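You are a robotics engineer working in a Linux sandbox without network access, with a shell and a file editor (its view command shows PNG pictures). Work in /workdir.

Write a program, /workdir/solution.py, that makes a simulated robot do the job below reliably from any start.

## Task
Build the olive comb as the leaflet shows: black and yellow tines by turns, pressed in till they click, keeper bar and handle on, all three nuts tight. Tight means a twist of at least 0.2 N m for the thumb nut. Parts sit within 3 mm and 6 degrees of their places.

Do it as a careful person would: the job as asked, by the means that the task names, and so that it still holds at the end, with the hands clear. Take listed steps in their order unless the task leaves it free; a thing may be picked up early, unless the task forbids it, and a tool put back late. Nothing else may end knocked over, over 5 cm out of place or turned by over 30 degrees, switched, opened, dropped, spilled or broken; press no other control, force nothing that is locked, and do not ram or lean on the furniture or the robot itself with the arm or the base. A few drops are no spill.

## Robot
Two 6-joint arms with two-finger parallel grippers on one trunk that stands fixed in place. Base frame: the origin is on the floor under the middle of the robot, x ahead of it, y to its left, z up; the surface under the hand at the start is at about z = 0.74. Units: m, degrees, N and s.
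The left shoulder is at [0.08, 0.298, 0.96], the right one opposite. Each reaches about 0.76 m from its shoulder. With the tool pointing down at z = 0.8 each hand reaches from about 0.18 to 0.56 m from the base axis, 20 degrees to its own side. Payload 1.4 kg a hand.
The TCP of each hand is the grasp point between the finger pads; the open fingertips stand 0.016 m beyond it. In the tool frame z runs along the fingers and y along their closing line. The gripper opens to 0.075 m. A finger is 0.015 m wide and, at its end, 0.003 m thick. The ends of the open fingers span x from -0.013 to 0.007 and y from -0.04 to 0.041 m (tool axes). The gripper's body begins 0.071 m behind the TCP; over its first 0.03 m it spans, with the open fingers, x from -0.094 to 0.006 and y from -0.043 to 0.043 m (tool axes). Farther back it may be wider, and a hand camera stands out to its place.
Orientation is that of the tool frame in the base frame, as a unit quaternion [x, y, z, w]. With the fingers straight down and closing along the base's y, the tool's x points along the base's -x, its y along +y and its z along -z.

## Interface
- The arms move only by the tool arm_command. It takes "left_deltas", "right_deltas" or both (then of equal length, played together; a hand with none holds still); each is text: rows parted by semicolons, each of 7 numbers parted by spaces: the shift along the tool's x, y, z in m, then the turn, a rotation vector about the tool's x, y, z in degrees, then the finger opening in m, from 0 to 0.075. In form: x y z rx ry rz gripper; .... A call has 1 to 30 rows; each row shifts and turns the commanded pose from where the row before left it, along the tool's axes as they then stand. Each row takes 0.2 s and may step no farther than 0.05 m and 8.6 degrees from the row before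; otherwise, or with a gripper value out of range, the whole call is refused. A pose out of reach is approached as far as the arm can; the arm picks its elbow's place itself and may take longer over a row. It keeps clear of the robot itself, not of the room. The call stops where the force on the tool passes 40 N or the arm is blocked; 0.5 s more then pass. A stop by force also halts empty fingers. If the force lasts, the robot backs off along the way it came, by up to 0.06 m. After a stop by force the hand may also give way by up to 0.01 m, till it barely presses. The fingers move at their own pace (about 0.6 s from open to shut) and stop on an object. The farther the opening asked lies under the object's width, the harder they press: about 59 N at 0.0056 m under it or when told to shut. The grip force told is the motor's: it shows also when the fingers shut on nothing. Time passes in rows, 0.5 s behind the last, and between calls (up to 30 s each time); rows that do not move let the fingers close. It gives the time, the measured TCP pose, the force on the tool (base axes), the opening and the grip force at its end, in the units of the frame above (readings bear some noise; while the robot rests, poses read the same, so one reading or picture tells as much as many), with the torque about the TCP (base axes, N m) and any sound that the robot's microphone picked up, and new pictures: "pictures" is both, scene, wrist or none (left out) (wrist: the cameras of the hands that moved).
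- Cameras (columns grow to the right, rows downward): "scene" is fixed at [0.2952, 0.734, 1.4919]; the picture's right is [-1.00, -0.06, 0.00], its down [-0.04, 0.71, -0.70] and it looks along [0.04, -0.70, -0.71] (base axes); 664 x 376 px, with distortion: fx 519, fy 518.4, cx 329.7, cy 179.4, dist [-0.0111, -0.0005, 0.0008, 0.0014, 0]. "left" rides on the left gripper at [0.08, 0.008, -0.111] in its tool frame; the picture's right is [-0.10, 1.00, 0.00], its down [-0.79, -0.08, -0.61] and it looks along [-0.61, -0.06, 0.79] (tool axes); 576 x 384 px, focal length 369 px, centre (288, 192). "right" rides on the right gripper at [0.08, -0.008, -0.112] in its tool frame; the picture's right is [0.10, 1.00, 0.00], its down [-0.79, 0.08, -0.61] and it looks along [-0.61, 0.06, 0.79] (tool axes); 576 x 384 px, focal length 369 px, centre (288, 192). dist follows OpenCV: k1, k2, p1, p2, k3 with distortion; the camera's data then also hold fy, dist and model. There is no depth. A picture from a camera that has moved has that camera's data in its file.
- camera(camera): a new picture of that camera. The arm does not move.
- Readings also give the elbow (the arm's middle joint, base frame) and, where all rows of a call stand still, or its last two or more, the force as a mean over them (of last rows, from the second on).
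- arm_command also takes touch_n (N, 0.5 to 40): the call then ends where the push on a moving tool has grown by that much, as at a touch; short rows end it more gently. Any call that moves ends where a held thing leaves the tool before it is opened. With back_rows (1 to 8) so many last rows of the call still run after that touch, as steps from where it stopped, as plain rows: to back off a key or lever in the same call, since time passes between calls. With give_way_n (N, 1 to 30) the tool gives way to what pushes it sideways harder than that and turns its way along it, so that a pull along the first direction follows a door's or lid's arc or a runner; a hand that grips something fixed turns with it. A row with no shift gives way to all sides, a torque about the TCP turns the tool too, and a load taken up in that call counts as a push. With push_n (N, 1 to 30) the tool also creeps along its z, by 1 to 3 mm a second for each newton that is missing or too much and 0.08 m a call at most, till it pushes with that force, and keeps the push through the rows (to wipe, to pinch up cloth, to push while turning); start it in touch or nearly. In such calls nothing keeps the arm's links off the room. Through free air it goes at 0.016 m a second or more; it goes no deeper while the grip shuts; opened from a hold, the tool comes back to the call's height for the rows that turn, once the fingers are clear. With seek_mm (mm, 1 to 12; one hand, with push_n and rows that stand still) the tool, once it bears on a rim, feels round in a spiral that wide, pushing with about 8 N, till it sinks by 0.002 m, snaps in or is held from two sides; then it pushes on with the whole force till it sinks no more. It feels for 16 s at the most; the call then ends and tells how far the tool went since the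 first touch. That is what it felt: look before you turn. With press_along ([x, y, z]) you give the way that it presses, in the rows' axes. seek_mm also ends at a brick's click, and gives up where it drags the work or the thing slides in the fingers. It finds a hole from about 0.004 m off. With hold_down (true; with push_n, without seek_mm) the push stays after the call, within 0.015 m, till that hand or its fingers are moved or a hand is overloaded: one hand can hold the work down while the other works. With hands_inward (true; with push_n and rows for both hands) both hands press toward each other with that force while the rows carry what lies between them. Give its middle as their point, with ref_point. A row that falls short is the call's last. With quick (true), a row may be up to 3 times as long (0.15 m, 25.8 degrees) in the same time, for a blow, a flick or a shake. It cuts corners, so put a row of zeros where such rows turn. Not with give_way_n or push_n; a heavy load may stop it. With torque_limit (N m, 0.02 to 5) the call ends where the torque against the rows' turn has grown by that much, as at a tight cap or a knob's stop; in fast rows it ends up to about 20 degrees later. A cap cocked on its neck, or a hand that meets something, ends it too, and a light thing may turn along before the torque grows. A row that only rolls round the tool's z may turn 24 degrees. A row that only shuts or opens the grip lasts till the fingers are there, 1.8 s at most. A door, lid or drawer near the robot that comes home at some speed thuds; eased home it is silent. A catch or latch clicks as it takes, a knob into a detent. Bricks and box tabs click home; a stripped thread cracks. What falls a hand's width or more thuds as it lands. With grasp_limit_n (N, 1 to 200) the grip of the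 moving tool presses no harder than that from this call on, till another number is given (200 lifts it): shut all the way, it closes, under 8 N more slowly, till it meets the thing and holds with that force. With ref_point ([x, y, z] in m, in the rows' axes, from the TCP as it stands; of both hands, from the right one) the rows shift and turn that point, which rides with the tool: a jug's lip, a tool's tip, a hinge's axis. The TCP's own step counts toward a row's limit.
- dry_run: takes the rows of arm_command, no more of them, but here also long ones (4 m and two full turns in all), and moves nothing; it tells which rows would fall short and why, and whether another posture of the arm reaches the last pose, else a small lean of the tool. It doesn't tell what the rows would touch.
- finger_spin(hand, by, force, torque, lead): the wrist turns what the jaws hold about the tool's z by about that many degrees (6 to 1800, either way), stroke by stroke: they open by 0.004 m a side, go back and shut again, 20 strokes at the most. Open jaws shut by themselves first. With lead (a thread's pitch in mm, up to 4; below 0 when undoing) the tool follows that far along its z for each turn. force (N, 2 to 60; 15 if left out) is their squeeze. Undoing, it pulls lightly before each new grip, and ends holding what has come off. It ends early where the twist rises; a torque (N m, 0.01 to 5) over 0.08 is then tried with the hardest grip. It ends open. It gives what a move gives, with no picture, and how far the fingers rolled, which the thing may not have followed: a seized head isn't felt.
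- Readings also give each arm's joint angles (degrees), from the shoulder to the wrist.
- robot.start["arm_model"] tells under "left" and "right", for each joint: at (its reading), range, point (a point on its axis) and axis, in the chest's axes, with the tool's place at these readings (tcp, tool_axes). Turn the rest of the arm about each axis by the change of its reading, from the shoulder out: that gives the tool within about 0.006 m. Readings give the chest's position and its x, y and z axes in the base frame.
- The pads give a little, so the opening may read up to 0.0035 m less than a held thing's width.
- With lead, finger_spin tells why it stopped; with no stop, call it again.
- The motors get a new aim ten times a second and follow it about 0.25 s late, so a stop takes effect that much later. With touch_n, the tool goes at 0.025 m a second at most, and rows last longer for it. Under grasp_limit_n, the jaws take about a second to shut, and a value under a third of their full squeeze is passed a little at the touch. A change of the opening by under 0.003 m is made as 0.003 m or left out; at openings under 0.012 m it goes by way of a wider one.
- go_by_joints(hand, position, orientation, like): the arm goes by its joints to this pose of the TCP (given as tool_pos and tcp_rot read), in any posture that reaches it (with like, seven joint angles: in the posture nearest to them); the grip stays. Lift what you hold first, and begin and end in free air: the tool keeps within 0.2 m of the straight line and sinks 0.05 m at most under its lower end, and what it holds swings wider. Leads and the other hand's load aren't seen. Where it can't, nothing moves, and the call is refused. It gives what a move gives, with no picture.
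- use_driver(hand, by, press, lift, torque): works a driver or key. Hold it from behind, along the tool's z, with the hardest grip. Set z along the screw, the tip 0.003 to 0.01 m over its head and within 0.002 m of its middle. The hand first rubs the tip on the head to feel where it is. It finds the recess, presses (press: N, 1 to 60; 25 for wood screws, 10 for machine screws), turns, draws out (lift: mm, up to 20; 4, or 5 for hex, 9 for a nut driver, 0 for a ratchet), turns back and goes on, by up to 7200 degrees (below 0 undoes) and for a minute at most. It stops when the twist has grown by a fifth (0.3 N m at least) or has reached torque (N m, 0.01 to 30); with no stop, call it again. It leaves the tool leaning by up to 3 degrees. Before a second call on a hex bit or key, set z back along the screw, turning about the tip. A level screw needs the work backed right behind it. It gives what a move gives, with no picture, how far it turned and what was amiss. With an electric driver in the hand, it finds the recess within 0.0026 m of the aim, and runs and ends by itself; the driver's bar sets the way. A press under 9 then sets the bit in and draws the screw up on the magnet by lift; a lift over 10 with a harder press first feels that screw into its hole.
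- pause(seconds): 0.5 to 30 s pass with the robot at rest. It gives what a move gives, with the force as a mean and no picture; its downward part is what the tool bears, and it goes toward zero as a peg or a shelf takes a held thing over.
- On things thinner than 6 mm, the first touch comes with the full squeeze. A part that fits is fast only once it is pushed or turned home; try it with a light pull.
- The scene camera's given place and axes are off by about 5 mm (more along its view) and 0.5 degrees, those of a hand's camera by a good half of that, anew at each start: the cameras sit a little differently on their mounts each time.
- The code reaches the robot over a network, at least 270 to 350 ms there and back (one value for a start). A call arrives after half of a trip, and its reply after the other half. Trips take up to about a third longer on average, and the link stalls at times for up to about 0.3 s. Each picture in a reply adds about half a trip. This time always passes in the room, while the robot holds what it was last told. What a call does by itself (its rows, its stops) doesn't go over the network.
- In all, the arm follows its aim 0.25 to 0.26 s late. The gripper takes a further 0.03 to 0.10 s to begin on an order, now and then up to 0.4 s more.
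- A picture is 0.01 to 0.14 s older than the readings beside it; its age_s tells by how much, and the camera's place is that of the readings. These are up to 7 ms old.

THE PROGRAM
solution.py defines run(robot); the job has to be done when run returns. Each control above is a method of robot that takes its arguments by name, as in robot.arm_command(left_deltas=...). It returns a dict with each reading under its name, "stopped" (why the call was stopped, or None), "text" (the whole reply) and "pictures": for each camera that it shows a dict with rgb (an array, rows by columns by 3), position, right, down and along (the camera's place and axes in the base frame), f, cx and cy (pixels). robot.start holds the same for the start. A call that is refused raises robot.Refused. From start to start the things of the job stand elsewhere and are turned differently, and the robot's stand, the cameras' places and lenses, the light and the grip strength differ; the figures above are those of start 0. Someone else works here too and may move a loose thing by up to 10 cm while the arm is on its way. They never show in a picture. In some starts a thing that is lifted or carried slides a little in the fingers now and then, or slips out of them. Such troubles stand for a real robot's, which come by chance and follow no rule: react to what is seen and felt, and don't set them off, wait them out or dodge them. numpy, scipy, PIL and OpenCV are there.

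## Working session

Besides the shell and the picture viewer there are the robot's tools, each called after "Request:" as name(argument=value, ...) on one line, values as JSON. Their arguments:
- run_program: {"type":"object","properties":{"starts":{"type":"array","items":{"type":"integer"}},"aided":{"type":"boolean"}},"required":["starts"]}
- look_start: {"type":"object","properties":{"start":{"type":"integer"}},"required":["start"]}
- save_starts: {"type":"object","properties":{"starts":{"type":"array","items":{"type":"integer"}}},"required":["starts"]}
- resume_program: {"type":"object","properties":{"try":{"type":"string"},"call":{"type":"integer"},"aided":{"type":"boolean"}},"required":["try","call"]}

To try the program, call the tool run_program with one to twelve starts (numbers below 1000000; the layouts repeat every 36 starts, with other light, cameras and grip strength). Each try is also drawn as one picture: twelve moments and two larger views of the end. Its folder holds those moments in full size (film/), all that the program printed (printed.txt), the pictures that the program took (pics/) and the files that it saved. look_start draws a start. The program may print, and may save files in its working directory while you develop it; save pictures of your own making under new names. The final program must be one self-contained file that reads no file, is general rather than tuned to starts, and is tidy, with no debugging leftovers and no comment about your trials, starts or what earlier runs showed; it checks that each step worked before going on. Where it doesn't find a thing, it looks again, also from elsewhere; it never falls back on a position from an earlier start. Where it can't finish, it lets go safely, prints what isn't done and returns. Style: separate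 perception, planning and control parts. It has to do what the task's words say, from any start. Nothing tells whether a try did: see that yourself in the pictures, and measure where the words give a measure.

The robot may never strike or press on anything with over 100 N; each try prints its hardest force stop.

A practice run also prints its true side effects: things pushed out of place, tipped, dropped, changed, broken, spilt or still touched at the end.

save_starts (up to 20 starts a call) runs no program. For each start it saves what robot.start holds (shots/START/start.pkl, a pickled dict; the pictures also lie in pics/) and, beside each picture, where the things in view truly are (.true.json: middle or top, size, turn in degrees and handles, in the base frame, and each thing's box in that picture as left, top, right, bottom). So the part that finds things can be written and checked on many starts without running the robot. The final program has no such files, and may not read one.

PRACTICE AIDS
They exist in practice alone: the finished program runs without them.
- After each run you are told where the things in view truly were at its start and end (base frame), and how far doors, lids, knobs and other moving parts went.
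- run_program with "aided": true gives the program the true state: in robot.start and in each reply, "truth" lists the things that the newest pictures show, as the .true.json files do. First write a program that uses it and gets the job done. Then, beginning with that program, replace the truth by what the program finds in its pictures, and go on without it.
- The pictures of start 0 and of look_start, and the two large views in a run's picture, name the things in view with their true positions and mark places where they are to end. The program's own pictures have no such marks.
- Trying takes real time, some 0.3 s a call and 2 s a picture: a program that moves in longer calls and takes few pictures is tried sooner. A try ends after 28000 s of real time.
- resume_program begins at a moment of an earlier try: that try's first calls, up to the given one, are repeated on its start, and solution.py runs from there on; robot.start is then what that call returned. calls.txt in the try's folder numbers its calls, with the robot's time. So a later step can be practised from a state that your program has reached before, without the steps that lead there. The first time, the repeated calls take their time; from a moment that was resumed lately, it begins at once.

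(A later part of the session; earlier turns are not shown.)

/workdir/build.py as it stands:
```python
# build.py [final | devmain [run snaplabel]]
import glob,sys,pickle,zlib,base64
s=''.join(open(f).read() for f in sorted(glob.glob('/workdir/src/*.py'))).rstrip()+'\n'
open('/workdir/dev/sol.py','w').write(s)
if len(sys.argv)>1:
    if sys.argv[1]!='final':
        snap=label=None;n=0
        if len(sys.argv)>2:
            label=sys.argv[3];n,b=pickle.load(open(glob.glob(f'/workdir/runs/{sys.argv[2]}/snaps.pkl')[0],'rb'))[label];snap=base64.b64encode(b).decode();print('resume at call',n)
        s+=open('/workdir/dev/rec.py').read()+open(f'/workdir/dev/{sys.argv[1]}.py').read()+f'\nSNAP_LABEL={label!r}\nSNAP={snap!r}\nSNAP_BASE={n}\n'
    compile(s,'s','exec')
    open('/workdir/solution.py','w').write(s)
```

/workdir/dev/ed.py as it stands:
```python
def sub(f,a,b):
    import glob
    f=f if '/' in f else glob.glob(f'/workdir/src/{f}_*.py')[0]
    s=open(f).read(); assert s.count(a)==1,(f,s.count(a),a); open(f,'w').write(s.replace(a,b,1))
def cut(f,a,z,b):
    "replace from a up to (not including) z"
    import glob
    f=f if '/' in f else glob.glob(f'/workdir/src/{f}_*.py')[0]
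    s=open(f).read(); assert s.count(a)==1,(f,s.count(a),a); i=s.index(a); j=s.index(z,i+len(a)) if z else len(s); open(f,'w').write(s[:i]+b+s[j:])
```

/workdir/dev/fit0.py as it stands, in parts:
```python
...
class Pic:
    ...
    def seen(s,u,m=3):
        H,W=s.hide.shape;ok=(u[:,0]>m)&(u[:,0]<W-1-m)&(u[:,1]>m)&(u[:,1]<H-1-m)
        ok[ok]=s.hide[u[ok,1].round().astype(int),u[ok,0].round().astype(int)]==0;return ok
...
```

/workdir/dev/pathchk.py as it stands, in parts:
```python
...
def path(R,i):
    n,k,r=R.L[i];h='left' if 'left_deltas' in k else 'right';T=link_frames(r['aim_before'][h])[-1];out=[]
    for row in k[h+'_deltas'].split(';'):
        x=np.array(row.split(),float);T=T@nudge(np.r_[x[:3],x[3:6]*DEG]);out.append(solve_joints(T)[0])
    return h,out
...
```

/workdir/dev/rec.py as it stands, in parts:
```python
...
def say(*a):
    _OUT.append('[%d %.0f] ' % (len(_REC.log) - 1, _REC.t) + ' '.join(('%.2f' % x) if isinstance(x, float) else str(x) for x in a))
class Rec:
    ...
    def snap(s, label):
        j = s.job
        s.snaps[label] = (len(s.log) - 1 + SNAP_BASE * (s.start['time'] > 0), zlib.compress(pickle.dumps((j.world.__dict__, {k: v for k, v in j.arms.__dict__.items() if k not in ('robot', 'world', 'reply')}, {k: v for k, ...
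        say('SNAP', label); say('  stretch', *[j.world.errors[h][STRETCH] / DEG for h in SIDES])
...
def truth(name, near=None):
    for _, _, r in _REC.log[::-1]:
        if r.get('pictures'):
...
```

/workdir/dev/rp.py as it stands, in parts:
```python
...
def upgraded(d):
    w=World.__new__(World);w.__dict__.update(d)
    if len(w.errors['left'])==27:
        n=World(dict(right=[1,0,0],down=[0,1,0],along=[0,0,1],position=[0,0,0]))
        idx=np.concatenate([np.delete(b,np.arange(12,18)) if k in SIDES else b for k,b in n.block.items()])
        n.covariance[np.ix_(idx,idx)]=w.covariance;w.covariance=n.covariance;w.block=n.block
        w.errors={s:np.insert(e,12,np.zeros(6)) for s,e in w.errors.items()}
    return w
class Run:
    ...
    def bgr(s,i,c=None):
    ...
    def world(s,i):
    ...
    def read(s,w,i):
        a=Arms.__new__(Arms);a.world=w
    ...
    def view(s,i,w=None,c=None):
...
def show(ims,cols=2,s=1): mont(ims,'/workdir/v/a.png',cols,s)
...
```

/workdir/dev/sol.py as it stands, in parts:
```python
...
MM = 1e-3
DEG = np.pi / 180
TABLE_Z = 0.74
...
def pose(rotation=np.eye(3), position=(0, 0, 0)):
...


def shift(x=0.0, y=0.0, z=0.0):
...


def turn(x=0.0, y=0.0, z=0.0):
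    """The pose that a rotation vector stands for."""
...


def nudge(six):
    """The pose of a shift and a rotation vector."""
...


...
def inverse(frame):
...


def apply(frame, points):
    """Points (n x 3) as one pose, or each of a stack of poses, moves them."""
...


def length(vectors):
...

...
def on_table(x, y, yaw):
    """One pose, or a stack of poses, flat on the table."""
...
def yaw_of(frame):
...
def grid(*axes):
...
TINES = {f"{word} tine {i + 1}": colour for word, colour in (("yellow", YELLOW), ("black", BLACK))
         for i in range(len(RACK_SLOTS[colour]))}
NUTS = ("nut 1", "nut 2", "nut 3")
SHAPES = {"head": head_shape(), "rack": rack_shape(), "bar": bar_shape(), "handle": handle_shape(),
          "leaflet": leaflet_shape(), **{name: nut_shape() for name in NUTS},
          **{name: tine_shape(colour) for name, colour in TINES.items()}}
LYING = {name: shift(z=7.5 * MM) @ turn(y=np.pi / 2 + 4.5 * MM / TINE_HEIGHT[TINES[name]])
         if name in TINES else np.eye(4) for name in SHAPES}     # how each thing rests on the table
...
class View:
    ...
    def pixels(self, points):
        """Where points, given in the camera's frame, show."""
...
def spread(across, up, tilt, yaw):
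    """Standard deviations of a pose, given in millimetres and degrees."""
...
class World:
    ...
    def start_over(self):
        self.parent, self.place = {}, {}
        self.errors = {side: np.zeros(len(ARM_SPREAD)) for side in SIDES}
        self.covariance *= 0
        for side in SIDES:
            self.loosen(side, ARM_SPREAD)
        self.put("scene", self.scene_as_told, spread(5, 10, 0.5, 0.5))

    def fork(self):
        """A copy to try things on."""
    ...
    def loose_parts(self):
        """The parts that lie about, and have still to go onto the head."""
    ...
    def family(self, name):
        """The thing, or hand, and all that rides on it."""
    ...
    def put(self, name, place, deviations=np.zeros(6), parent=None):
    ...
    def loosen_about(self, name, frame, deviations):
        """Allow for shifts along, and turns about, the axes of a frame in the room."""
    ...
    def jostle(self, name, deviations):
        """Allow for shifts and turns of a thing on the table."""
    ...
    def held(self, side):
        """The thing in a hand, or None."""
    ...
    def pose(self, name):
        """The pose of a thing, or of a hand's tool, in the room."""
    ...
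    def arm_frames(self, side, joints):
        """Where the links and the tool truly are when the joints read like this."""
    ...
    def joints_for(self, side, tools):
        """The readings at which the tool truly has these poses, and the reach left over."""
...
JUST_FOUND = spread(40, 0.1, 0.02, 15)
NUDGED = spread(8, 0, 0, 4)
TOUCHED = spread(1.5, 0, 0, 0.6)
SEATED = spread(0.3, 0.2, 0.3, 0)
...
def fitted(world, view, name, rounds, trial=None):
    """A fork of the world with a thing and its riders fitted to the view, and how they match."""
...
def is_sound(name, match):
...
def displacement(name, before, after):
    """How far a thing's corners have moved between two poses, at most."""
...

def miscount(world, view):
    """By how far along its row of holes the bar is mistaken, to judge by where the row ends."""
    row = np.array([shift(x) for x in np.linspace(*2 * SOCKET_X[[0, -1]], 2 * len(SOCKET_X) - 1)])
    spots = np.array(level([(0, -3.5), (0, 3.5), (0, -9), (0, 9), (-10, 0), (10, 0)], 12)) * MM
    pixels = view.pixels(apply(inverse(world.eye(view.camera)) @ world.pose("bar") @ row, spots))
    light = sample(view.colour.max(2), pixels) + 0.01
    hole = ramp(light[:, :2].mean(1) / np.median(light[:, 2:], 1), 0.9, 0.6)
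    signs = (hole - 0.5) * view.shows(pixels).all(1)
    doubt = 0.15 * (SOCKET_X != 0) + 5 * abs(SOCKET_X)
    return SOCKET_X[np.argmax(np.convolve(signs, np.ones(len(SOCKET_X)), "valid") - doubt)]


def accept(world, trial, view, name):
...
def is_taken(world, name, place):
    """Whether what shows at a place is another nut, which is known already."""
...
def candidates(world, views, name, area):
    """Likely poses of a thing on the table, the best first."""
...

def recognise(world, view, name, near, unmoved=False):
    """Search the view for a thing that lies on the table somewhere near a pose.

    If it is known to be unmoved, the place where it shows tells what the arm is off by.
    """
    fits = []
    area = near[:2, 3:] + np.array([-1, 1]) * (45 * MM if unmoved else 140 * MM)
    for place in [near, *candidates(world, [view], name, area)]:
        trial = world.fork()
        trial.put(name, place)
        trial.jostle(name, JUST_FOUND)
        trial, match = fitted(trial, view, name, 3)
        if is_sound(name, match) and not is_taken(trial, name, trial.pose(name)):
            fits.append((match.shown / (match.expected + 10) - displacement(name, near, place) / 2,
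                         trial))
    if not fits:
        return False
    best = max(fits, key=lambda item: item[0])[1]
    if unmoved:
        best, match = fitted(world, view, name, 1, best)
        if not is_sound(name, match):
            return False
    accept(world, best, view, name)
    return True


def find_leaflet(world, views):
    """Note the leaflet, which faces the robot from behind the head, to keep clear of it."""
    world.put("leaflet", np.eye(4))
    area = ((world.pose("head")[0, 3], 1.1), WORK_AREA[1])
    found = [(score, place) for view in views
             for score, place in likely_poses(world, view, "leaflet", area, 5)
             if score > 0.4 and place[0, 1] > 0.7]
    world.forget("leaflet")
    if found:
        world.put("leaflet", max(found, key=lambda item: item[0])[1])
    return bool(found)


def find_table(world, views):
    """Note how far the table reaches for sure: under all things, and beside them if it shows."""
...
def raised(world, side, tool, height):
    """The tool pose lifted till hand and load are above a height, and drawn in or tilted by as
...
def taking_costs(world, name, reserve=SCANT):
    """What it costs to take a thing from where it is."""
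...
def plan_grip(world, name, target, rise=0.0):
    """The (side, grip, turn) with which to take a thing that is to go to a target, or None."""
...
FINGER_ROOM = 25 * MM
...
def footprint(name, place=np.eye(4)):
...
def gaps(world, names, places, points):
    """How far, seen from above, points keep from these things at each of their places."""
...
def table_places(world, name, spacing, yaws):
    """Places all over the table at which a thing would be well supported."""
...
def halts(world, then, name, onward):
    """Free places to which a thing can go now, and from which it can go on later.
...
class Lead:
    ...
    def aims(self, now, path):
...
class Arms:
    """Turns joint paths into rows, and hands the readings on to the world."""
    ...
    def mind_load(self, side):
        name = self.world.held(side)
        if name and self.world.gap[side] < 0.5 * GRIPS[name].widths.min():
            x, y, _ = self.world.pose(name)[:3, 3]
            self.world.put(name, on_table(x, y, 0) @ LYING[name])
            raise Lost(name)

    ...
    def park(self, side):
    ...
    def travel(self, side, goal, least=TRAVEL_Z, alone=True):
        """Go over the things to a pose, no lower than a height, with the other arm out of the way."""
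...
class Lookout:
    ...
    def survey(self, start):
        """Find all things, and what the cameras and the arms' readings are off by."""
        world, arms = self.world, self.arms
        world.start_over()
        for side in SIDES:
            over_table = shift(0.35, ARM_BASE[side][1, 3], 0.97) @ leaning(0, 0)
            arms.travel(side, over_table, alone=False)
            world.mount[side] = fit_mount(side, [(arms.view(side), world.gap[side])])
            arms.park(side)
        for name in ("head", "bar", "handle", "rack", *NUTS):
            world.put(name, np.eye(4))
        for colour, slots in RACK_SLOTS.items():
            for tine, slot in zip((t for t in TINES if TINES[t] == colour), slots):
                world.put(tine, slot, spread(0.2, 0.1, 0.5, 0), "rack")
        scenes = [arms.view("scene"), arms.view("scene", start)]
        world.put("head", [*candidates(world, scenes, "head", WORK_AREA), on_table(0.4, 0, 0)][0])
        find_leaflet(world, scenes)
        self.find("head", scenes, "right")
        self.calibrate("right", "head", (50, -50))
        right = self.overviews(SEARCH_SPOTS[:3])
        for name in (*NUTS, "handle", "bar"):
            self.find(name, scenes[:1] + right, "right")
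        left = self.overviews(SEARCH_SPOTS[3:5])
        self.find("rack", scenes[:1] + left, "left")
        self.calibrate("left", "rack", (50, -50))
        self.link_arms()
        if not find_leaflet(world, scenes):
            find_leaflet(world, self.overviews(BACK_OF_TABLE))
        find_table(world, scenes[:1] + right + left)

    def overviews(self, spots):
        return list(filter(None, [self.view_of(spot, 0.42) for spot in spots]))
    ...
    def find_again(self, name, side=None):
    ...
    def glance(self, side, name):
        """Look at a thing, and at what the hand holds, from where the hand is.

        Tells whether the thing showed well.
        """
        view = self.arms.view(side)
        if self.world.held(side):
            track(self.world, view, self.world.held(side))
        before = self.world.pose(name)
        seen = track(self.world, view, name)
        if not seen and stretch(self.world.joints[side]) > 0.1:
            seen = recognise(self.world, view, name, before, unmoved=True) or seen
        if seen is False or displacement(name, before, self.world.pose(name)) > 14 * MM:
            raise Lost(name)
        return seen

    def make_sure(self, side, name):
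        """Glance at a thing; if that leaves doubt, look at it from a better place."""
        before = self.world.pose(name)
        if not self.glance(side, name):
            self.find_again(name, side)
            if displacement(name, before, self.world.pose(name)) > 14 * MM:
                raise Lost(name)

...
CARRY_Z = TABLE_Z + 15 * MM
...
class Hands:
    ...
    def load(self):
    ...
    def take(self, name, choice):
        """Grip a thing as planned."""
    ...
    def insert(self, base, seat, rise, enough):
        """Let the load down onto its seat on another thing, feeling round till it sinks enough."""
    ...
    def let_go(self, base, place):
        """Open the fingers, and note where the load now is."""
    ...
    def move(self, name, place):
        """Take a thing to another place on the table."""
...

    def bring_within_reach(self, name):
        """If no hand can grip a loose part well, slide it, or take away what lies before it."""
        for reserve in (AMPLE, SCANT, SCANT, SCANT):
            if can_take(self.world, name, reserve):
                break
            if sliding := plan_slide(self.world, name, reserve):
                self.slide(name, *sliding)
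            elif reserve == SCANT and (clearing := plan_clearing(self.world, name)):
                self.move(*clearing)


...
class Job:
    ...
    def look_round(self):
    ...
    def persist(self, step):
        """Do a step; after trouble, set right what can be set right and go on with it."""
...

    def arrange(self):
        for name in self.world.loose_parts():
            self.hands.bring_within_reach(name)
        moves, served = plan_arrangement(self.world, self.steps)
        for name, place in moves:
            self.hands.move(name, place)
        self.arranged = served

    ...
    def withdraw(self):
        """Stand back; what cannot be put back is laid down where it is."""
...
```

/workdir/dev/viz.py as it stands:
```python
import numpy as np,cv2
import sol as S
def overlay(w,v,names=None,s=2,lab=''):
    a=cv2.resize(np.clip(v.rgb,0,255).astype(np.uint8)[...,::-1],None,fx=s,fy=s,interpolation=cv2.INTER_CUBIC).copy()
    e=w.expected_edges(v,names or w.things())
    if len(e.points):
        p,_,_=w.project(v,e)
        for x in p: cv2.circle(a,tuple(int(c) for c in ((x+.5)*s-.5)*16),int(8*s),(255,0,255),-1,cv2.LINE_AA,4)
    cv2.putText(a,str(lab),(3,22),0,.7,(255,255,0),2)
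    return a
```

View /workdir/v/a.png

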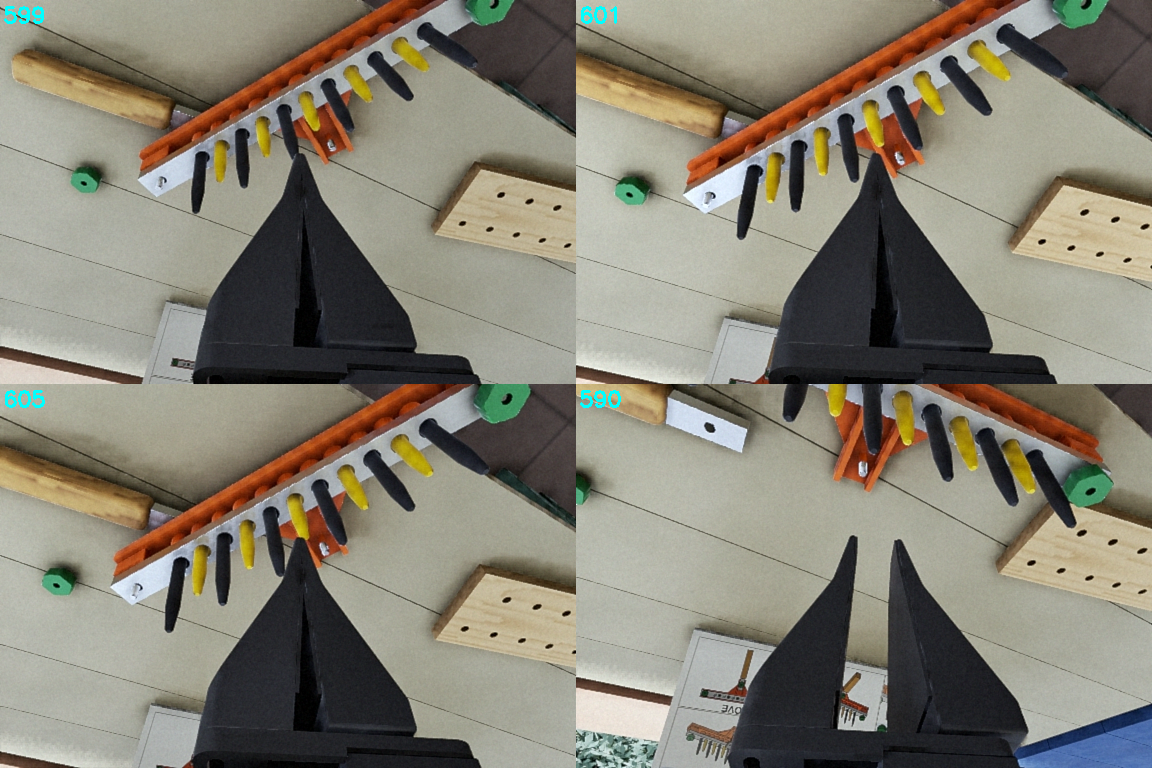

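```bash
cd /workdir; for f in runs/0*/out.txt; do n=$(grep -c "held thing left\|mind_load" $f); if [ $n -gt 0 ]; then echo $f $(grep "held thing left" $f | cut -c1-60) '|' $(grep "mind_load" $f | cut -c1-130) '|' $(tail -1 $(dirname $f)/printed.txt | cut -c1-40); fi; done; echo; for r in $(ls runs | cut -c1-3 | sort -u | tail -30); do echo -n "$r:$(ls -d runs/${r}_* | wc -l)/$(cat runs/${r}_*/out.txt 2>/dev/null | grep -c '> take .* tine')/$(cat runs/${r}_*/out.txt 2>/dev/null| grep  '> take' | grep -vc tine) "; done
```

```text
runs/019_start106/out.txt [87 231] TEXT stopped in row 6 (left hand): the held thing [98 266] TEXT stopped in row 7 (left hand): the held thing | [87 231] TROUBLE the head is not where it was ['arrange', 'move', 'set_down', 'travel', 'follow', 'play', 'mind_load'] [98 266] TROUBLE the head is not where it was ['arrange', 'move', 'set_down', 'travel', 'follow', 'play', 'mind_load'] | GAVE UP the head is not where it was
runs/021_start59/out.txt [406 937] TEXT stopped in row 5 (right hand): the held thi [908 1972] TEXT stopped in row 8 (right hand): the held th | [406 937] TROUBLE the handle is not where it was ['arrange', 'move', 'set_down', 'travel', 'follow', 'play', 'mind_load'] [908 1972] TROUBLE the bar is not where it was ['fit', 'insert', 'travel', 'follow', 'play', 'mind_load'] | done
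runs/038_start367/out.txt [486 1222] TEXT stopped in row 7 (right hand): the held th | [486 1222] TROUBLE the head is not where it was ['arrange', 'move', 'set_down', 'travel', 'follow', 'play', 'mind_load'] | done
runs/038_start377/out.txt [316 898] TEXT stopped in row 6 (right hand): the held thi | [316 898] TROUBLE the bar is not where it was ['fit', 'insert', 'travel', 'follow', 'play', 'mind_load'] | GAVE UP the nut 2 cannot be brought to i
runs/042_start390/out.txt [763 1892] TEXT stopped in row 7 (right hand): the held th | [763 1892] TROUBLE the handle is not where it was ['fit', 'insert', 'travel', 'follow', 'play', 'mind_load'] | done
runs/043_start387/out.txt [89 219] TEXT stopped in row 14 (left hand): the held thin | [89 219] TROUBLE the head is not where it was ['arrange', 'move', 'set_down', 'travel', 'follow', 'play', 'mind_load'] | GAVE UP the head is not where it was
runs/043_start395/out.txt [80 198] TEXT stopped in row 16 (right hand): the held thi | [80 198] TROUBLE the handle is not where it was ['arrange', 'move', 'set_down', 'travel', 'follow', 'play', 'mind_load'] | GAVE UP the head is not where it was
runs/044_start385/out.txt [51 132] TEXT stopped in row 5 (right hand): the held thin | [51 132] TROUBLE the bar is not where it was ['arrange', 'move', 'set_down', 'travel', 'follow', 'play', 'mind_load'] | done
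runs/045_start390/out.txt [486 1239] TEXT stopped in row 9 (right hand): the held th | [486 1239] TROUBLE the handle is not where it was ['fit', 'insert', 'travel', 'follow', 'play', 'mind_load'] | GAVE UP the head is not where it was
runs/045_start395/out.txt [102 234] TEXT stopped in row 11 (left hand): the held thi | [102 234] TROUBLE the bar is not where it was ['fit', 'insert', 'travel', 'follow', 'play', 'mind_load'] | done
runs/046_start743/out.txt [597 1457] TEXT stopped in row 16 (right hand): the held t | [597 1457] TROUBLE the head is not where it was ['arrange', 'move', 'set_down', 'travel', 'follow', 'play', 'mind_load'] | GAVE UP the head is not where it was

021:12/110/132 022:1/0/7 023:6/0/65 024:1/0/0 025:1/0/0 026:1/1/0 027:1/0/1 028:1/0/0 029:1/0/0 030:1/0/0 031:1/0/0 032:1/0/0 033:1/0/0 034:6/0/63 035:1/0/0 036:1/0/0 037:1/0/0 038:12/132/115 039:1/0/0 040:1/0/0 041:1/0/0 042:12/133/115 043:4/0/24 044:4/0/26 045:8/0/72 046:12/132/137 047:2/0/0 048:1/0/0 049:1/0/0 050:1/0/0 
```

```bash
cd /workdir; for r in 019_start106 038_start377 043_start387 043_start395 045_start390; do echo == $r; grep "TROUBLE\|GAVE\|SNAP tight" runs/$r/out.txt | cut -c1-150 | head -5; done; cat dev/x5.py; cat > dev/drops.py <<'E'
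import sys; sys.path.insert(0,'/workdir/dev')
import pickle,glob,numpy as np
for f in sorted(glob.glob('/workdir/runs/%s*/out.txt'%sys.argv[1])):
    if 'held thing left' not in open(f).read(): continue
    L=pickle.load(open(f.replace('out.txt','log.pkl'),'rb'))
    for l in open(f):
        if 'mind_load' in l:
            i=int(l.split()[0][1:]);name=l.split()[4];h='left' if 'left_deltas' in L[i][1] else 'right'
            def tr(rng):
                for k in rng:
                    for t in (L[k][2].get('truth') or []) if L[k][2].get('pictures') else []:
                        if name in t['name']: return t['centre'],t['yaw'],t['tilt']
            print(f.split('/')[-2],i,name,L[i-1][2][h+'_tool_pos'],'->',L[i][2][h+'_tool_pos'],'| before',tr(range(i,0,-1)),'after',tr(range(i+1,len(L))))
E
python dev/drops.py 0
```

```text
== 019_start106
[87 231] TROUBLE the head is not where it was ['arrange', 'move', 'set_down', 'travel', 'follow', 'play', 'mind_load']
[98 266] TROUBLE the head is not where it was ['arrange', 'move', 'set_down', 'travel', 'follow', 'play', 'mind_load']
[270 697] TROUBLE the head is not where it was ['tighten', '_wr', 'aim', 'reach_for', 'make_sure', 'glance']
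[314 791] TROUBLE the head is not where it was ['tighten', '_wr', 'aim', 'reach_for', 'make_sure', 'glance']
[353 902] TROUBLE the head is not where it was ['tighten', '_wr', 'aim', 'reach_for']
== 038_start377
[293 765] TROUBLE the bar is not where it was ['fit', 'take', 'reach_for', 'glance']
[297 804] TROUBLE the bar is not where it was ['fit', 'take', 'reach_for', 'make_sure', 'glance']
[303 845] TROUBLE the bar is not where it was ['fit', 'take', 'reach_for', 'glance']
[316 898] TROUBLE the bar is not where it was ['fit', 'insert', 'travel', 'follow', 'play', 'mind_load']
[322 938] TROUBLE the bar is not where it was ['fit', 'take', 'reach_for', 'glance']
== 043_start387
[89 219] TROUBLE the head is not where it was ['arrange', 'move', 'set_down', 'travel', 'follow', 'play', 'mind_load']
[447 1022] SNAP tight
[487 1097] GAVE UP the head is not where it was
== 043_start395
[67 158] TROUBLE the handle is not where it was ['arrange', 'move', 'take', 'reach_for', 'glance']
[80 198] TROUBLE the handle is not where it was ['arrange', 'move', 'set_down', 'travel', 'follow', 'play', 'mind_load']
[99 249] TROUBLE the handle is not where it was ['arrange', 'move', 'review']
[446 972] SNAP tight
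[490 1054] GAVE UP the head is not where it was
== 045_start390
[123 290] TROUBLE the nut 2 is not where it was ['fit', 'take', 'reach_for', 'glance']
[486 1239] TROUBLE the handle is not where it was ['fit', 'insert', 'travel', 'follow', 'play', 'mind_load']
[710 1806] SNAP tight
[891 2208] GAVE UP the head is not where it was
def main(job, rec, label):
    w, a = job.world, job.arms
    if not label:
        job.look_round(); listed_last(job, rec); rec.snap('surveyed'); job.steps = job.steps[11:]
    try:
        while job.steps:
            rec.snap(job.steps[0].name)
            job.persist(job.steps[0]); job.steps.pop(0)
        print('done')
    except Trouble as t: print('GAVE UP', t); say('GAVE UP', t)
    job.withdraw()
019_start106 87 head [0.626, 0.0814, 0.7557] -> [0.628, 0.0827, 0.8516] | before ([0.592, 0.082, 0.767], 92.0, 0) after ([0.591, 0.084, 0.767], 89.0, 0)
019_start106 98 head [0.56, 0.2311, 0.7734] -> [0.5543, 0.2367, 0.8688] | before ([0.591, 0.084, 0.767], 89.0, 0) after ([0.581, 0.093, 0.767], 88.0, 0)Traceback (most recent call last):
  File "/workdir/dev/drops.py", line 5, in <module>
    L=pickle.load(open(f.replace('out.txt','log.pkl'),'rb'))
                  ~~~~^^^^^^^^^^^^^^^^^^^^^^^^^^^^^^^^^^^^^
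FileNotFoundError: [Errno 2] No such file or directory: '/workdir/runs/021_start59/log.pkl'
```

```bash
cd /workdir; sed -i "s/^    if 'held thing left' not in open(f).read(): continue/    if 'mind_load' not in open(f).read() or not glob.glob(f.replace('out.txt','log.pkl')): continue/" dev/drops.py; python dev/drops.py 0 | tail -9; df -h /workdir | tail -1; grep "TROUBLE\|GAVE" runs/038_start377/out.txt | cut -c1-140 | sed -n 5,12p
```

```text
038_start367 486 head [0.3484, -0.047, 0.7637] -> [0.3473, -0.0509, 0.8186] | before ([0.394, -0.069, 0.767], -105.0, 0) after ([0.375, -0.078, 0.767], -104.0, 0)
038_start377 316 bar [0.3991, -0.3826, 0.7654] -> [0.3967, -0.3821, 0.8429] | before ([0.404, -0.379, 0.746], 160.0, 0) after ([0.395, -0.378, 0.746], 160.0, 0)
042_start390 763 handle [0.5368, -0.2046, 0.7592] -> [0.5367, -0.2044, 0.8571] | before ([0.537, -0.227, 0.753], 1.0, 0) after ([0.53, -0.219, 0.753], 4.0, 0)
043_start387 89 head [0.4032, 0.0848, 0.773] -> [0.3941, 0.1433, 0.7817] | before ([0.405, 0.119, 0.767], 176.0, 0) after ([0.377, 0.172, 0.767], -153.0, 0)
043_start395 80 handle [0.4056, -0.2099, 0.7642] -> [0.3912, -0.1363, 0.8188] | before ([0.404, -0.213, 0.753], 4.0, 0) after ([0.379, -0.155, 0.756], 49.0, 2)
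044_start385 51 bar [0.2701, -0.1794, 0.7605] -> [0.2706, -0.1799, 0.8078] | before ([0.272, -0.183, 0.746], 96.0, 0) after ([0.268, -0.184, 0.746], 96.0, 0)
045_start390 486 handle [0.5001, -0.4928, 0.7596] -> [0.5015, -0.485, 0.8339] | before ([0.5, -0.472, 0.753], -180.0, 0) after ([0.489, -0.478, 0.753], 170.0, 0)
045_start395 102 bar [0.3237, -0.1292, 0.7624] -> [0.3788, -0.0422, 0.8468] | before ([0.324, -0.133, 0.746], 95.0, 0) after ([0.345, -0.095, 0.746], 93.0, 0)
046_start743 597 head [0.5044, -0.0965, 0.7607] -> [0.4855, -0.0804, 0.8194] | before ([0.468, -0.104, 0.767], 99.0, 0) after ([0.463, -0.117, 0.776], 147.0, 7)
/dev/vda        252G  7.7G   74G  10% /
[322 938] TROUBLE the bar is not where it was ['fit', 'take', 'reach_for', 'glance']
[328 980] TROUBLE the bar is not where it was ['fit', 'take', 'reach_for', 'glance']
[334 1021] TROUBLE the bar is not where it was ['fit', 'take', 'reach_for', 'glance']
[338 1060] TROUBLE the bar is not where it was ['fit', 'take', 'reach_for', 'make_sure', 'glance']
[366 1148] TROUBLE the nut 2 cannot be brought to its place ['arrange', 'plan_arrangement', 'plan_arrangement']
[366 1148] TROUBLE the nut 2 cannot be brought to its place ['arrange', 'plan_arrangement', 'plan_arrangement']
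[366 1148] TROUBLE the nut 2 cannot be brought to its place ['arrange', 'plan_arrangement', 'plan_arrangement']
[366 1148] TROUBLE the nut 2 cannot be brought to its place ['arrange', 'plan_arrangement', 'plan_arrangement']
```

```bash
cd /workdir; export OMP_NUM_THREADS=1; cat > dev/t_prop.py <<'E'
import sys; sys.path.insert(0,'/workdir/dev')
from rp import *
cases=[('046_start743',597,'head',3),('043_start395',80,'handle',3),('038_start367',486,'head',1),('038_start377',316,'bar',1),('042_start390',763,'handle',1),('043_start387',89,'head',1),('044_start385',51,'bar',1),('045_start390',486,'handle',1),('045_start395',102,'bar',1)]
ims=[]
for run,at,name,n in cases:
    R=Run(run)
    for i in [i for i in R.P if i>at and 'scene' not in R.L[i][2]['pictures']][:n]:
        w,v=R.view(i);near=w.pose(name);area=near[:2,3:]+np.array([-1,1])*.14
        print(run,i,name,[(t['centre'],t['yaw'],t['tilt']) for t in R.L[i][2]['truth'] if name in t['name']]);best=None
        for place in [near,*candidates(w,[v],name,area)]:
            out=[]
            for z,d,rounds in ((0,JUST_FOUND,3),(.008,spread(40,8,5,15),3),(.008,spread(40,8,5,15),5)):
                t=w.fork();t.put(name,shift(z=z)@place);t.jostle(name,d);t,m=fitted(t,v,name,rounds);P=t.pose(name)
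                out.append('%d/%d z%.0f t%.1f'%(m.shown,m.expected,(P[2,3]-TABLE_Z)/MM,np.arccos(min(1,P[2,2]))/DEG))
                if best is None or m.share>best[0]: best=(m.share,t)
            print('   ',place[:2,3].round(3),round(yaw_of(place)/DEG),' | '.join(out))
E
python dev/t_prop.py
```

```text
046_start743 599 head [([0.463, -0.117, 0.776], 147.0, 7)]
    [ 0.46 -0.14] 0 72/605 z-0 t0.0 | 39/497 z6 t3.0 | 34/495 z2 t1.8
    [ 0.45 -0.13] 146 246/607 z0 t0.0 | 600/654 z12 t7.1 | 605/656 z12 t7.1
    [ 0.45 -0.13] -33 205/603 z0 t0.0 | 412/653 z14 t6.5 | 414/652 z14 t6.5
046_start743 601 head [([0.463, -0.117, 0.776], 147.0, 7)]
    [ 0.46 -0.14] 0 37/564 z0 t0.0 | 46/616 z15 t6.5 | 404/779 z15 t5.8
    [ 0.45 -0.13] 146 262/685 z0 t0.0 | 643/714 z11 t7.1 | 643/714 z11 t7.1
046_start743 605 head [([0.463, -0.117, 0.776], 147.0, 7)]
    [ 0.46 -0.14] 0 27/518 z-0 t0.0 | 39/590 z12 t4.3 | 40/585 z14 t3.6
    [ 0.44 -0.13] 147 218/683 z0 t0.0 | 651/708 z11 t7.1 | 651/708 z11 t7.1
043_start395 82 handle [([0.379, -0.155, 0.756], 49.0, 2)]
    [ 0.38 -0.15] 0 1/90 z0 t0.0 | 1/94 z8 t0.0 | 1/94 z8 t0.0
    [ 0.37 -0.16] 44 83/97 z0 t0.0 | 80/99 z6 t2.1 | 83/97 z4 t1.6
    [ 0.36 -0.15] 43 83/97 z0 t0.0 | 80/96 z4 t2.1 | 84/100 z5 t1.6
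    [ 0.41 -0.2 ] -134 56/87 z0 t0.0 | 57/90 z3 t2.4 | 55/90 z3 t1.5
043_start395 84 handle [([0.379, -0.155, 0.756], 49.0, 2)]
    [ 0.37 -0.15] 48 0/0 z0 t0.0 | 0/0 z8 t0.0 | 0/0 z8 t0.0
043_start395 86 handle [([0.379, -0.155, 0.756], 49.0, 2)]
    [ 0.37 -0.15] 48 37/54 z0 t0.0 | 49/58 z7 t0.9 | 49/58 z7 t0.9
038_start367 488 head [([0.375, -0.078, 0.767], -104.0, 0)]
    [ 0.41 -0.08] 0 38/567 z0 t0.0 | 52/599 z6 t3.3 | 54/597 z6 t4.5
    [ 0.4  -0.09] -103 368/433 z-0 t0.0 | 384/448 z-2 t0.4 | 383/448 z-2 t0.4
038_start377 318 bar [([0.395, -0.378, 0.746], 160.0, 0)]
    [ 0.39 -0.37] 0 140/144 z-0 t0.0 | 102/145 z6 t1.3 | 100/144 z6 t1.4
042_start390 765 handle [([0.53, -0.219, 0.753], 4.0, 0)]
    [ 0.54 -0.23] 0 87/89 z-0 t0.0 | 87/88 z-1 t1.9 | 89/89 z-1 t2.1
    [ 0.53 -0.23] 4 87/89 z-0 t0.0 | 89/89 z-1 t2.2 | 89/89 z-1 t2.2
    [ 0.53 -0.21] 4 87/89 z-0 t0.0 | 88/89 z-1 t2.2 | 89/89 z-1 t2.2
    [ 0.53 -0.28] -173 54/91 z0 t0.0 | 49/91 z2 t1.6 | 50/91 z2 t1.2
043_start387 91 head [([0.377, 0.172, 0.767], -153.0, 0)]
    [0.39 0.15] 0 73/485 z0 t0.0 | 62/498 z7 t1.6 | 59/495 z4 t4.0
    [0.4  0.14] -152 479/508 z0 t0.0 | 477/508 z1 t0.2 | 480/509 z1 t0.2
    [0.41 0.14] -154 478/508 z0 t0.0 | 479/509 z1 t0.2 | 477/508 z1 t0.2
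    [0.38 0.13] -155 480/508 z0 t0.0 | 481/509 z1 t0.2 | 480/509 z1 t0.2
044_start385 55 bar [([0.268, -0.184, 0.746], 96.0, 0)]
    [ 0.26 -0.19] 0 11/192 z0 t0.0 | 10/200 z8 t0.3 | 11/202 z8 t0.3
    [ 0.26 -0.18] 97 261/261 z-0 t0.0 | 263/263 z0 t1.6 | 263/263 z0 t1.6
    [ 0.26 -0.18] -83 261/262 z-0 t0.0 | 263/263 z0 t1.6 | 263/263 z0 t1.6
    [ 0.26 -0.14] 97 233/280 z-0 t0.0 | 235/284 z1 t1.8 | 235/284 z1 t1.8
045_start390 488 handle [([0.489, -0.478, 0.753], 170.0, 0)]
    [ 0.5  -0.48] 0 30/96 z-0 t0.0 | 29/102 z11 t0.8 | 33/97 z6 t0.5
    [ 0.49 -0.49] 173 84/89 z-0 t0.0 | 89/90 z1 t2.0 | 88/89 z1 t2.0
    [ 0.49 -0.44] -8 48/91 z0 t0.0 | 50/94 z2 t1.2 | 50/94 z2 t1.2
    [ 0.48 -0.52] 173 26/87 z0 t0.0 | 28/92 z11 t1.6 | 25/92 z11 t1.2
045_start395 105 bar [([0.345, -0.095, 0.746], 93.0, 0)]
    [ 0.37 -0.05] 0 11/156 z-0 t0.0 | 14/167 z10 t1.2 | 14/167 z10 t1.2
    [ 0.34 -0.09] 95 160/161 z0 t0.0 | 162/162 z6 t1.9 | 162/162 z6 t1.9
    [ 0.34 -0.09] -85 161/162 z0 t0.0 | 161/161 z6 t1.8 | 161/161 z6 t1.8
    [ 0.34 -0.07] 93 160/161 z0 t0.0 | 162/162 z6 t1.8 | 162/162 z6 t1.8
```

```bash
cd /workdir; export OMP_NUM_THREADS=1; python - <<'E'
import sys; sys.path.insert(0,'dev')
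from ed import *
cut('c','def recognise(world','def find_leaflet','''def is_awry(world, name):
    """Whether a thing has tipped, or lies partly on another."""
    poses = np.array([world.pose(name), on_table(0, 0, 0) @ LYING[name]])
    heights, when_flat = np.sort(apply(poses, SHAPES[name].corners)[..., 2])
    return abs(heights - when_flat).max() > 3 * MM


def recognise(world, view, name, near, unmoved=False):
    """Search the view for a thing that lies, flat or awry, on the table somewhere near a pose.

    If it is known to be unmoved, the place where it shows tells what the arm is off by.
    """
    fits = []
    area = near[:2, 3:] + np.array([-1, 1]) * (45 * MM if unmoved else 140 * MM)
    ways_to_lie = [(JUST_FOUND, 3, 1.0)]
    if world.calibrated and name in AWRY and not unmoved:
        ways_to_lie.append((AWRY[name], 5, 0.85))
    for place, (deviations, rounds, trust) in grid([near, *candidates(world, [view], name, area)],
                                                   ways_to_lie):
        trial = world.fork()
        trial.put(name, place)
        trial.jostle(name, deviations)
        trial, match = fitted(trial, view, name, rounds)
        match.shown = round(trust * match.shown)
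        if is_sound(name, match) and not is_taken(trial, name, trial.pose(name)):
            fits.append((match.shown / (match.expected + 10) - displacement(name, near, place) / 2,
                         trial))
    if not fits:
        return False
    best = max(fits, key=lambda item: item[0])[1]
    if unmoved:
        best, match = fitted(world, view, name, 1, best)
        if not is_sound(name, match):
            return False
    accept(world, best, view, name)
    return True


''')
sub('c','''NUDGED = spread(8, 0, 0, 4)
''','''AWRY = {"head": spread(40, 10, 5, 15), "bar": spread(40, 10, 6, 15), "handle": spread(40, 10, 9, 15),
        **dict.fromkeys(NUTS, spread(40, 2, 20, 0))}
NUDGED = spread(8, 0, 0, 4)
''')
sub('c','''        self.parent, self.place = {}, {}
''','''        self.parent, self.place, self.calibrated = {}, {}, False
''')
sub('g','''        find_table(world, scenes[:1] + right + left)
''','''        find_table(world, scenes[:1] + right + left)
        world.calibrated = True
''')
sub('g','''    def bring_within_reach(self, name):''','''    def lay_flat(self, name):
        """If a thing lies awry, take it to a free place."""
        if is_awry(self.world, name):
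            for place in itertools.islice(halts(self.world, self.world, name, 0.0), 1):
                self.move(name, place)

    def bring_within_reach(self, name):''')
sub('g','''    def arrange(self):
''','''    def arrange(self):
        for name in ("head", *self.world.loose_parts()):
            self.hands.lay_flat(name)
''')
sub('f','''            x, y, _ = self.world.pose(name)[:3, 3]
            self.world.put(name, on_table(x, y, 0) @ LYING[name])
''','''            last = self.world.pose(name)
            self.world.put(name, on_table(*last[:2, 3], yaw_of(last)) @ LYING[name])
''')
sub('dev/rp.py','''    if len(w.errors['left'])==27:''','''    w.__dict__.setdefault('calibrated',w.table is not None)
    if len(w.errors['left'])==27:''')
E
python build.py; cat > dev/t_rec.py <<'E'
# replay every logged recognise (after the survey) and report those that come out awry or differ
import sys,re; sys.path.insert(0,'/workdir/dev')
from rp import *
for d in sorted(glob.glob('/workdir/runs/'+sys.argv[1]+'*')):
    R=Run(os.path.basename(d));seen=set();n=0
    for l in open(d+'/out.txt'):
        m=re.match(r'\[(\d+) \d+\]\s+recognise (\w+) (head|bar|handle|nut \d) (True|False)',l)
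        if not m: continue
        i,name=int(m[1]),m[3]
        if (i,name) in seen or i not in R.P or n>25: continue
        seen.add((i,name));w,v=R.view(i)
        if not w.calibrated or w.parent.get(name,1) is not None: continue
        n+=1;ok=recognise(w,v,name,w.pose(name));P=w.pose(name);t=np.arccos(min(1,P[2,2]))/DEG
        if str(ok)!=m[4] or t>.3:
            T=sorted([t for t in R.L[i][2].get('truth') or [] if name[:3] in t['name']],key=lambda t:length(np.array(t['centre'])-P[:3,3]))[:1]
            print(d[-3:],i,name,m[4],'->',ok,P[:3,3].round(3),'tilt %.1f'%t,is_awry(w,name),[(t['centre'],t['tilt']) for t in T],flush=True)
    print(d[-3:],n,flush=True)
E
(python dev/t_rec.py "046_start7[23]" > /tmp/a.txt & python dev/t_rec.py "046_start7[45]" > /tmp/b.txt; wait); cat /tmp/a.txt /tmp/b.txt
```

```text
724 6
726 7
727 5
729 5
732 6
734 8
735 613 nut 1 False -> True [0.32 0.12 0.74] tilt 0.0 False [([0.302, -0.058, 0.789], 0)]
735 643 nut 1 False -> True [0.32 0.12 0.74] tilt 0.0 False [([0.302, -0.058, 0.789], 0)]
735 654 nut 1 False -> True [0.32 0.12 0.74] tilt 0.0 False [([0.302, -0.058, 0.789], 0)]
735 684 nut 1 False -> True [0.32 0.12 0.74] tilt 0.0 False [([0.302, -0.058, 0.789], 0)]
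735 26
738 10
743 599 head False -> True [ 0.45 -0.14  0.75] tilt 7.1 True [([0.463, -0.117, 0.776], 7)]
743 601 head False -> True [ 0.45 -0.14  0.75] tilt 7.1 True [([0.463, -0.117, 0.776], 7)]
743 605 head False -> True [ 0.44 -0.14  0.75] tilt 7.1 True [([0.463, -0.117, 0.776], 7)]
743 613 head False -> True [ 0.45 -0.14  0.75] tilt 7.2 True [([0.463, -0.117, 0.776], 7)]
743 615 head False -> True [ 0.45 -0.14  0.75] tilt 7.1 True [([0.463, -0.117, 0.776], 7)]
743 625 head False -> True [ 0.44 -0.14  0.75] tilt 7.1 True [([0.463, -0.117, 0.776], 7)]
743 631 head False -> True [ 0.45 -0.14  0.75] tilt 7.1 True [([0.463, -0.117, 0.776], 7)]
743 633 head False -> True [ 0.45 -0.14  0.75] tilt 7.2 True [([0.463, -0.117, 0.776], 7)]
743 635 head False -> True [ 0.45 -0.14  0.75] tilt 7.0 True [([0.463, -0.117, 0.776], 7)]
743 639 head False -> True [ 0.45 -0.14  0.75] tilt 7.0 True [([0.463, -0.117, 0.776], 7)]
743 647 head False -> True [ 0.45 -0.14  0.75] tilt 7.3 True [([0.463, -0.117, 0.776], 7)]
743 649 head False -> True [ 0.45 -0.14  0.75] tilt 7.2 True [([0.463, -0.117, 0.776], 7)]
743 659 head False -> True [ 0.45 -0.14  0.75] tilt 7.1 True [([0.463, -0.117, 0.776], 7)]
743 665 head False -> True [ 0.45 -0.14  0.75] tilt 7.0 True [([0.463, -0.117, 0.776], 7)]
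743 667 head False -> True [ 0.45 -0.14  0.75] tilt 7.1 True [([0.463, -0.117, 0.776], 7)]
743 671 head False -> True [ 0.45 -0.14  0.75] tilt 7.1 True [([0.463, -0.117, 0.776], 7)]
743 679 head False -> True [ 0.45 -0.14  0.75] tilt 7.2 True [([0.463, -0.117, 0.776], 7)]
743 681 head False -> True [ 0.45 -0.14  0.75] tilt 7.2 True [([0.463, -0.117, 0.776], 7)]
743 691 head False -> True [ 0.45 -0.14  0.75] tilt 7.1 True [([0.463, -0.117, 0.776], 7)]
743 697 head False -> True [ 0.45 -0.14  0.75] tilt 7.1 True [([0.463, -0.117, 0.776], 7)]
743 699 head False -> True [ 0.45 -0.14  0.75] tilt 7.1 True [([0.463, -0.117, 0.776], 7)]
743 701 head False -> True [ 0.45 -0.14  0.75] tilt 7.0 True [([0.463, -0.117, 0.776], 7)]
743 26
744 11
752 19
754 6
```

```bash
cd /workdir; export OMP_NUM_THREADS=1; cat > dev/t_nut.py <<'E'
import sys,re; sys.path.insert(0,'/workdir/dev')
from rp import *
ims=[]
for run,name,idx in (('046_start735','nut 1',(602,604,613,643,654)),):
  R=Run(run)
  for i in idx:
    if i not in R.P: continue
    w,v=R.view(i);near=w.pose(name);area=near[:2,3:]+np.array([-1,1])*.14
    px=v.pixels(apply(inverse(v.eye),near[None,:3,3]))[0].round().astype(int)
    im=R.bgr(i);ims.append(cv2.resize(cv2.getRectSubPix(im,(90,90),(float(px[0]),float(px[1]))),None,fx=3,fy=3,interpolation=cv2.INTER_CUBIC))
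    for place in [near,*candidates(w,[v],name,area)]:
        out=[]
        for d,rounds in ((JUST_FOUND,3),(AWRY[name],5),(spread(8,2,20,0),5),(spread(8,2,30,0),8)):
            t=w.fork();t.put(name,place);t.jostle(name,d);t,m=fitted(t,v,name,rounds);P=t.pose(name)
            out.append('%d/%d z%.0f t%.0f'%(m.shown,m.expected,(P[2,3]-TABLE_Z)/MM,np.arccos(min(1,P[2,2]))/DEG))
        for a in range(0,360,90):
            t=w.fork();t.put(name,place@turn(z=a*DEG)@shift(-.006,0,.0033)@turn(y=33.5*DEG));t.loosen_about(name,shift(*place[:3,3]),spread(8,.3,1,30));t,m=fitted(t,v,name,3);P=t.pose(name)
            out.append('%d/%d a%.0f'%(m.shown,m.expected,np.arctan2(P[1,2],P[0,2])/DEG))
        print(i,place[:2,3].round(3),' | '.join(out))
show(ims,5,1)
E
python dev/t_nut.py
```

```text
602 [0.32 0.12] 16/46 z0 t0 | 37/41 z4 t41 | 35/41 z1 t40 | 38/41 z2 t40 | 28/42 a-29 | 24/47 a84 | 25/46 a179 | 30/43 a-62
602 [0.32 0.12] 14/46 z0 t0 | 37/41 z4 t41 | 35/41 z1 t40 | 38/41 z2 t40 | 26/42 a-27 | 20/47 a90 | 25/46 a179 | 29/43 a-62
604 [0.32 0.12] 17/28 z0 t0 | 16/28 z0 t3 | 17/28 z0 t4 | 18/28 z0 t26 | 21/27 a-13 | 20/28 a96 | 21/28 a171 | 20/27 a-88
604 [0.32 0.12] 17/28 z0 t0 | 16/28 z0 t3 | 16/28 z0 t3 | 21/28 z0 t26 | 21/27 a-13 | 19/28 a91 | 21/28 a171 | 19/27 a-88
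613 [0.32 0.12] 19/22 z0 t0 | 18/22 z0 t4 | 18/22 z0 t5 | 18/22 z0 t7 | 20/21 a-25 | 11/20 a87 | 19/22 a172 | 21/23 a-89
613 [0.32 0.13] 19/22 z-0 t0 | 18/22 z0 t4 | 18/22 z-0 t3 | 18/22 z-0 t4 | 21/21 a-24 | 9/19 a85 | 19/22 a173 | 20/23 a-90
643 [0.32 0.12] 20/23 z0 t0 | 20/23 z0 t7 | 20/23 z0 t6 | 20/23 z0 t11 | 22/22 a-28 | 10/20 a85 | 20/23 a179 | 22/24 a-82
643 [0.32 0.12] 20/23 z0 t0 | 20/23 z0 t7 | 20/23 z0 t7 | 20/23 z0 t13 | 22/22 a-28 | 10/21 a89 | 20/23 a179 | 21/24 a-86
654 [0.32 0.12] 18/22 z0 t0 | 18/22 z0 t4 | 18/22 z0 t3 | 19/22 z0 t11 | 21/21 a-21 | 10/19 a84 | 19/22 a179 | 21/23 a-90
654 [0.31 0.13] 18/22 z0 t0 | 18/22 z0 t3 | 18/22 z-0 t3 | 19/22 z-0 t4 | 21/21 a-21 | 8/20 a83 | 19/22 a180 | 20/23 a-90
```

View /workdir/v/a.png

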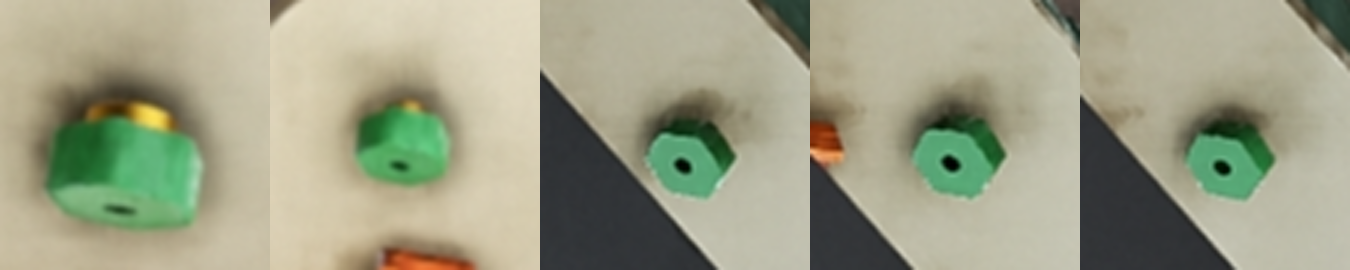

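```bash
cd /workdir; export OMP_NUM_THREADS=1; python - <<'E'
import sys; sys.path.insert(0,'dev')
from ed import *
sub('c','''def miscount(world, view):''','''def has_moved(world, name, before):
    """Whether a thing is so far from an earlier pose that plans for it no longer hold."""
    now = world.pose(name)
    return displacement(name, before, now) > 14 * MM or length((now - before)[:3, 2]) > 12 * DEG


def miscount(world, view):''')
sub('g','''        if seen is False or displacement(name, before, self.world.pose(name)) > 14 * MM:
''','''        if not seen and name in NUTS:       # it may have tipped
            seen = recognise(self.world, view, name, before) or seen
        if seen is False or has_moved(self.world, name, before):
''')
sub('g','''            if displacement(name, before, self.world.pose(name)) > 14 * MM:
''','''            if has_moved(self.world, name, before):
''')
E
cat > dev/x11.py <<'E'
DROP = [False]; RNG = np.random.default_rng(1)
_play = Arms.play
def _play2(self, side, aims, **o):
    w = self.world; name = w.held(side)
    if DROP[0] and name and len(aims) > 8:
        DROP[0] = False
        P = np.array([w.arm_frames(side, j)[-1] @ w.place[name] for j in aims])
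        g = gaps(w, set(SHAPES) - set(w.family(name)) - set(TINES), P, footprint(name)); gt = gaps(w, ['rack'], P, footprint(name))
        far = length(P[:, :3, 3] - P[0, :3, 3])
        ks = np.flatnonzero((g < 6 * MM) & (gt > 10 * MM) & (far > 0.04))[:3]
        k = int(RNG.choice(ks)) if len(ks) else int(np.argmax(far > min(RNG.uniform(0.05, 0.09), far.max() * 0.7)))
        _play(self, side, aims[:k + 1], **o); say('DROPPING', name, len(ks), (P[k, :3, 3] / MM).round())
        self.opening[side] = w.gap[side] + 5 * MM; _play(self, side, aims[k:k + 2] + [aims[min(k + 1, len(aims) - 1)]], **o)
        up = w.joints_for(side, raised(w, side, shift(z=0.03) @ w.pose(side), 0))[0]; _play(self, side, [up], **o)
        self.opening[side] = 0
        return _play(self, side, [up] * 3, **o)
    return _play(self, side, aims, **o)
Arms.play = _play2
def settle_all(job):
    do = job.do
    def only(step):
        try:
            for name in ('head', *job.world.loose_parts()): job.hands.lay_flat(name)
        except Trouble as t:
            say('TROUBLE', t, [f.name for f in traceback.extract_tb(t.__traceback__) if f.name != 'g'][1:]); raise
    job.do = only
    try: job.persist(None)
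    finally: del job.do
def main(job, rec, label):
    w, a, h = job.world, job.arms, job.hands
    job.look_round(); rec.snap('surveyed'); job.steps = job.steps[11:]
    try:
        for name in w.loose_parts(): h.bring_within_reach(name)
    except Trouble as t: say('TROUBLE', t)
    for name in ('nut', 'head', 'bar', 'handle', 'head', 'bar', 'handle'):
        try:
            if name == 'nut':
                name = min(NUTS, key=lambda n: taking_costs(w, n).min()); place = w.pose(name)
                h.take(name, plan_grip(w, name, place)); T = w.pose(h.side); c = w.pose(name)[:3, 3]
                lean = np.arccos(-T[2, 2]); R = shift(*c) @ nudge(np.r_[0, 0, 0, T[:3, 1] * 33 * DEG]) @ shift(*-c)
                R = max((R, inverse(R)), key=lambda R: w.joints_for(h.side, R @ T)[1])
                a.travel(h.side, shift(z=6 * MM) @ R @ T, CARRY_Z); h.let_go(None, place); say('TIPPED')
                a.park(h.side)
                h.move(name, next(halts(w, w, name, 0.0)))
            else:
                places = table_places(w, name, 25 * MM, np.arange(0, 360, 20) * DEG)
                places = places[(gaps(w, set(SHAPES) - {name}, places, footprint(name)) > FINGER_ROOM) & (length(places[:, :3, 3] - w.pose(name)[:3, 3]) > 0.08) & (places[:, 0, 3] < 0.6)]
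                place = next((p for p in RNG.permutation(places)[:40] if plan_grip(w, name, p)), None)
                if place is None: say('no place', name); continue
                DROP[0] = True; h.move(name, place)
        except Trouble as t:
            say('TROUBLE', t); DROP[0] = False
            try:
                job.lookout.find_again(getattr(t, 'name', name))
                P = w.pose(name); r = (name, 'est tilt %.0f' % (np.arccos(min(1, P[2, 2])) / DEG), 'true', [x[2] for x in truth(name[:3], P[:3, 3])], is_awry(w, name))
                settle_all(job); r += ('then', [x[2] for x in truth(name[:3], w.pose(name)[:3, 3])])
            except Trouble as t: r = (name, 'FAILED', str(t), truth(name[:3], w.pose(name)[:3, 3]))
            say('RESULT', *r); print(len(rec.log), *r)
            if 'FAILED' in r: break
    job.withdraw()
E
python build.py x11
```

```text
(no output)
```

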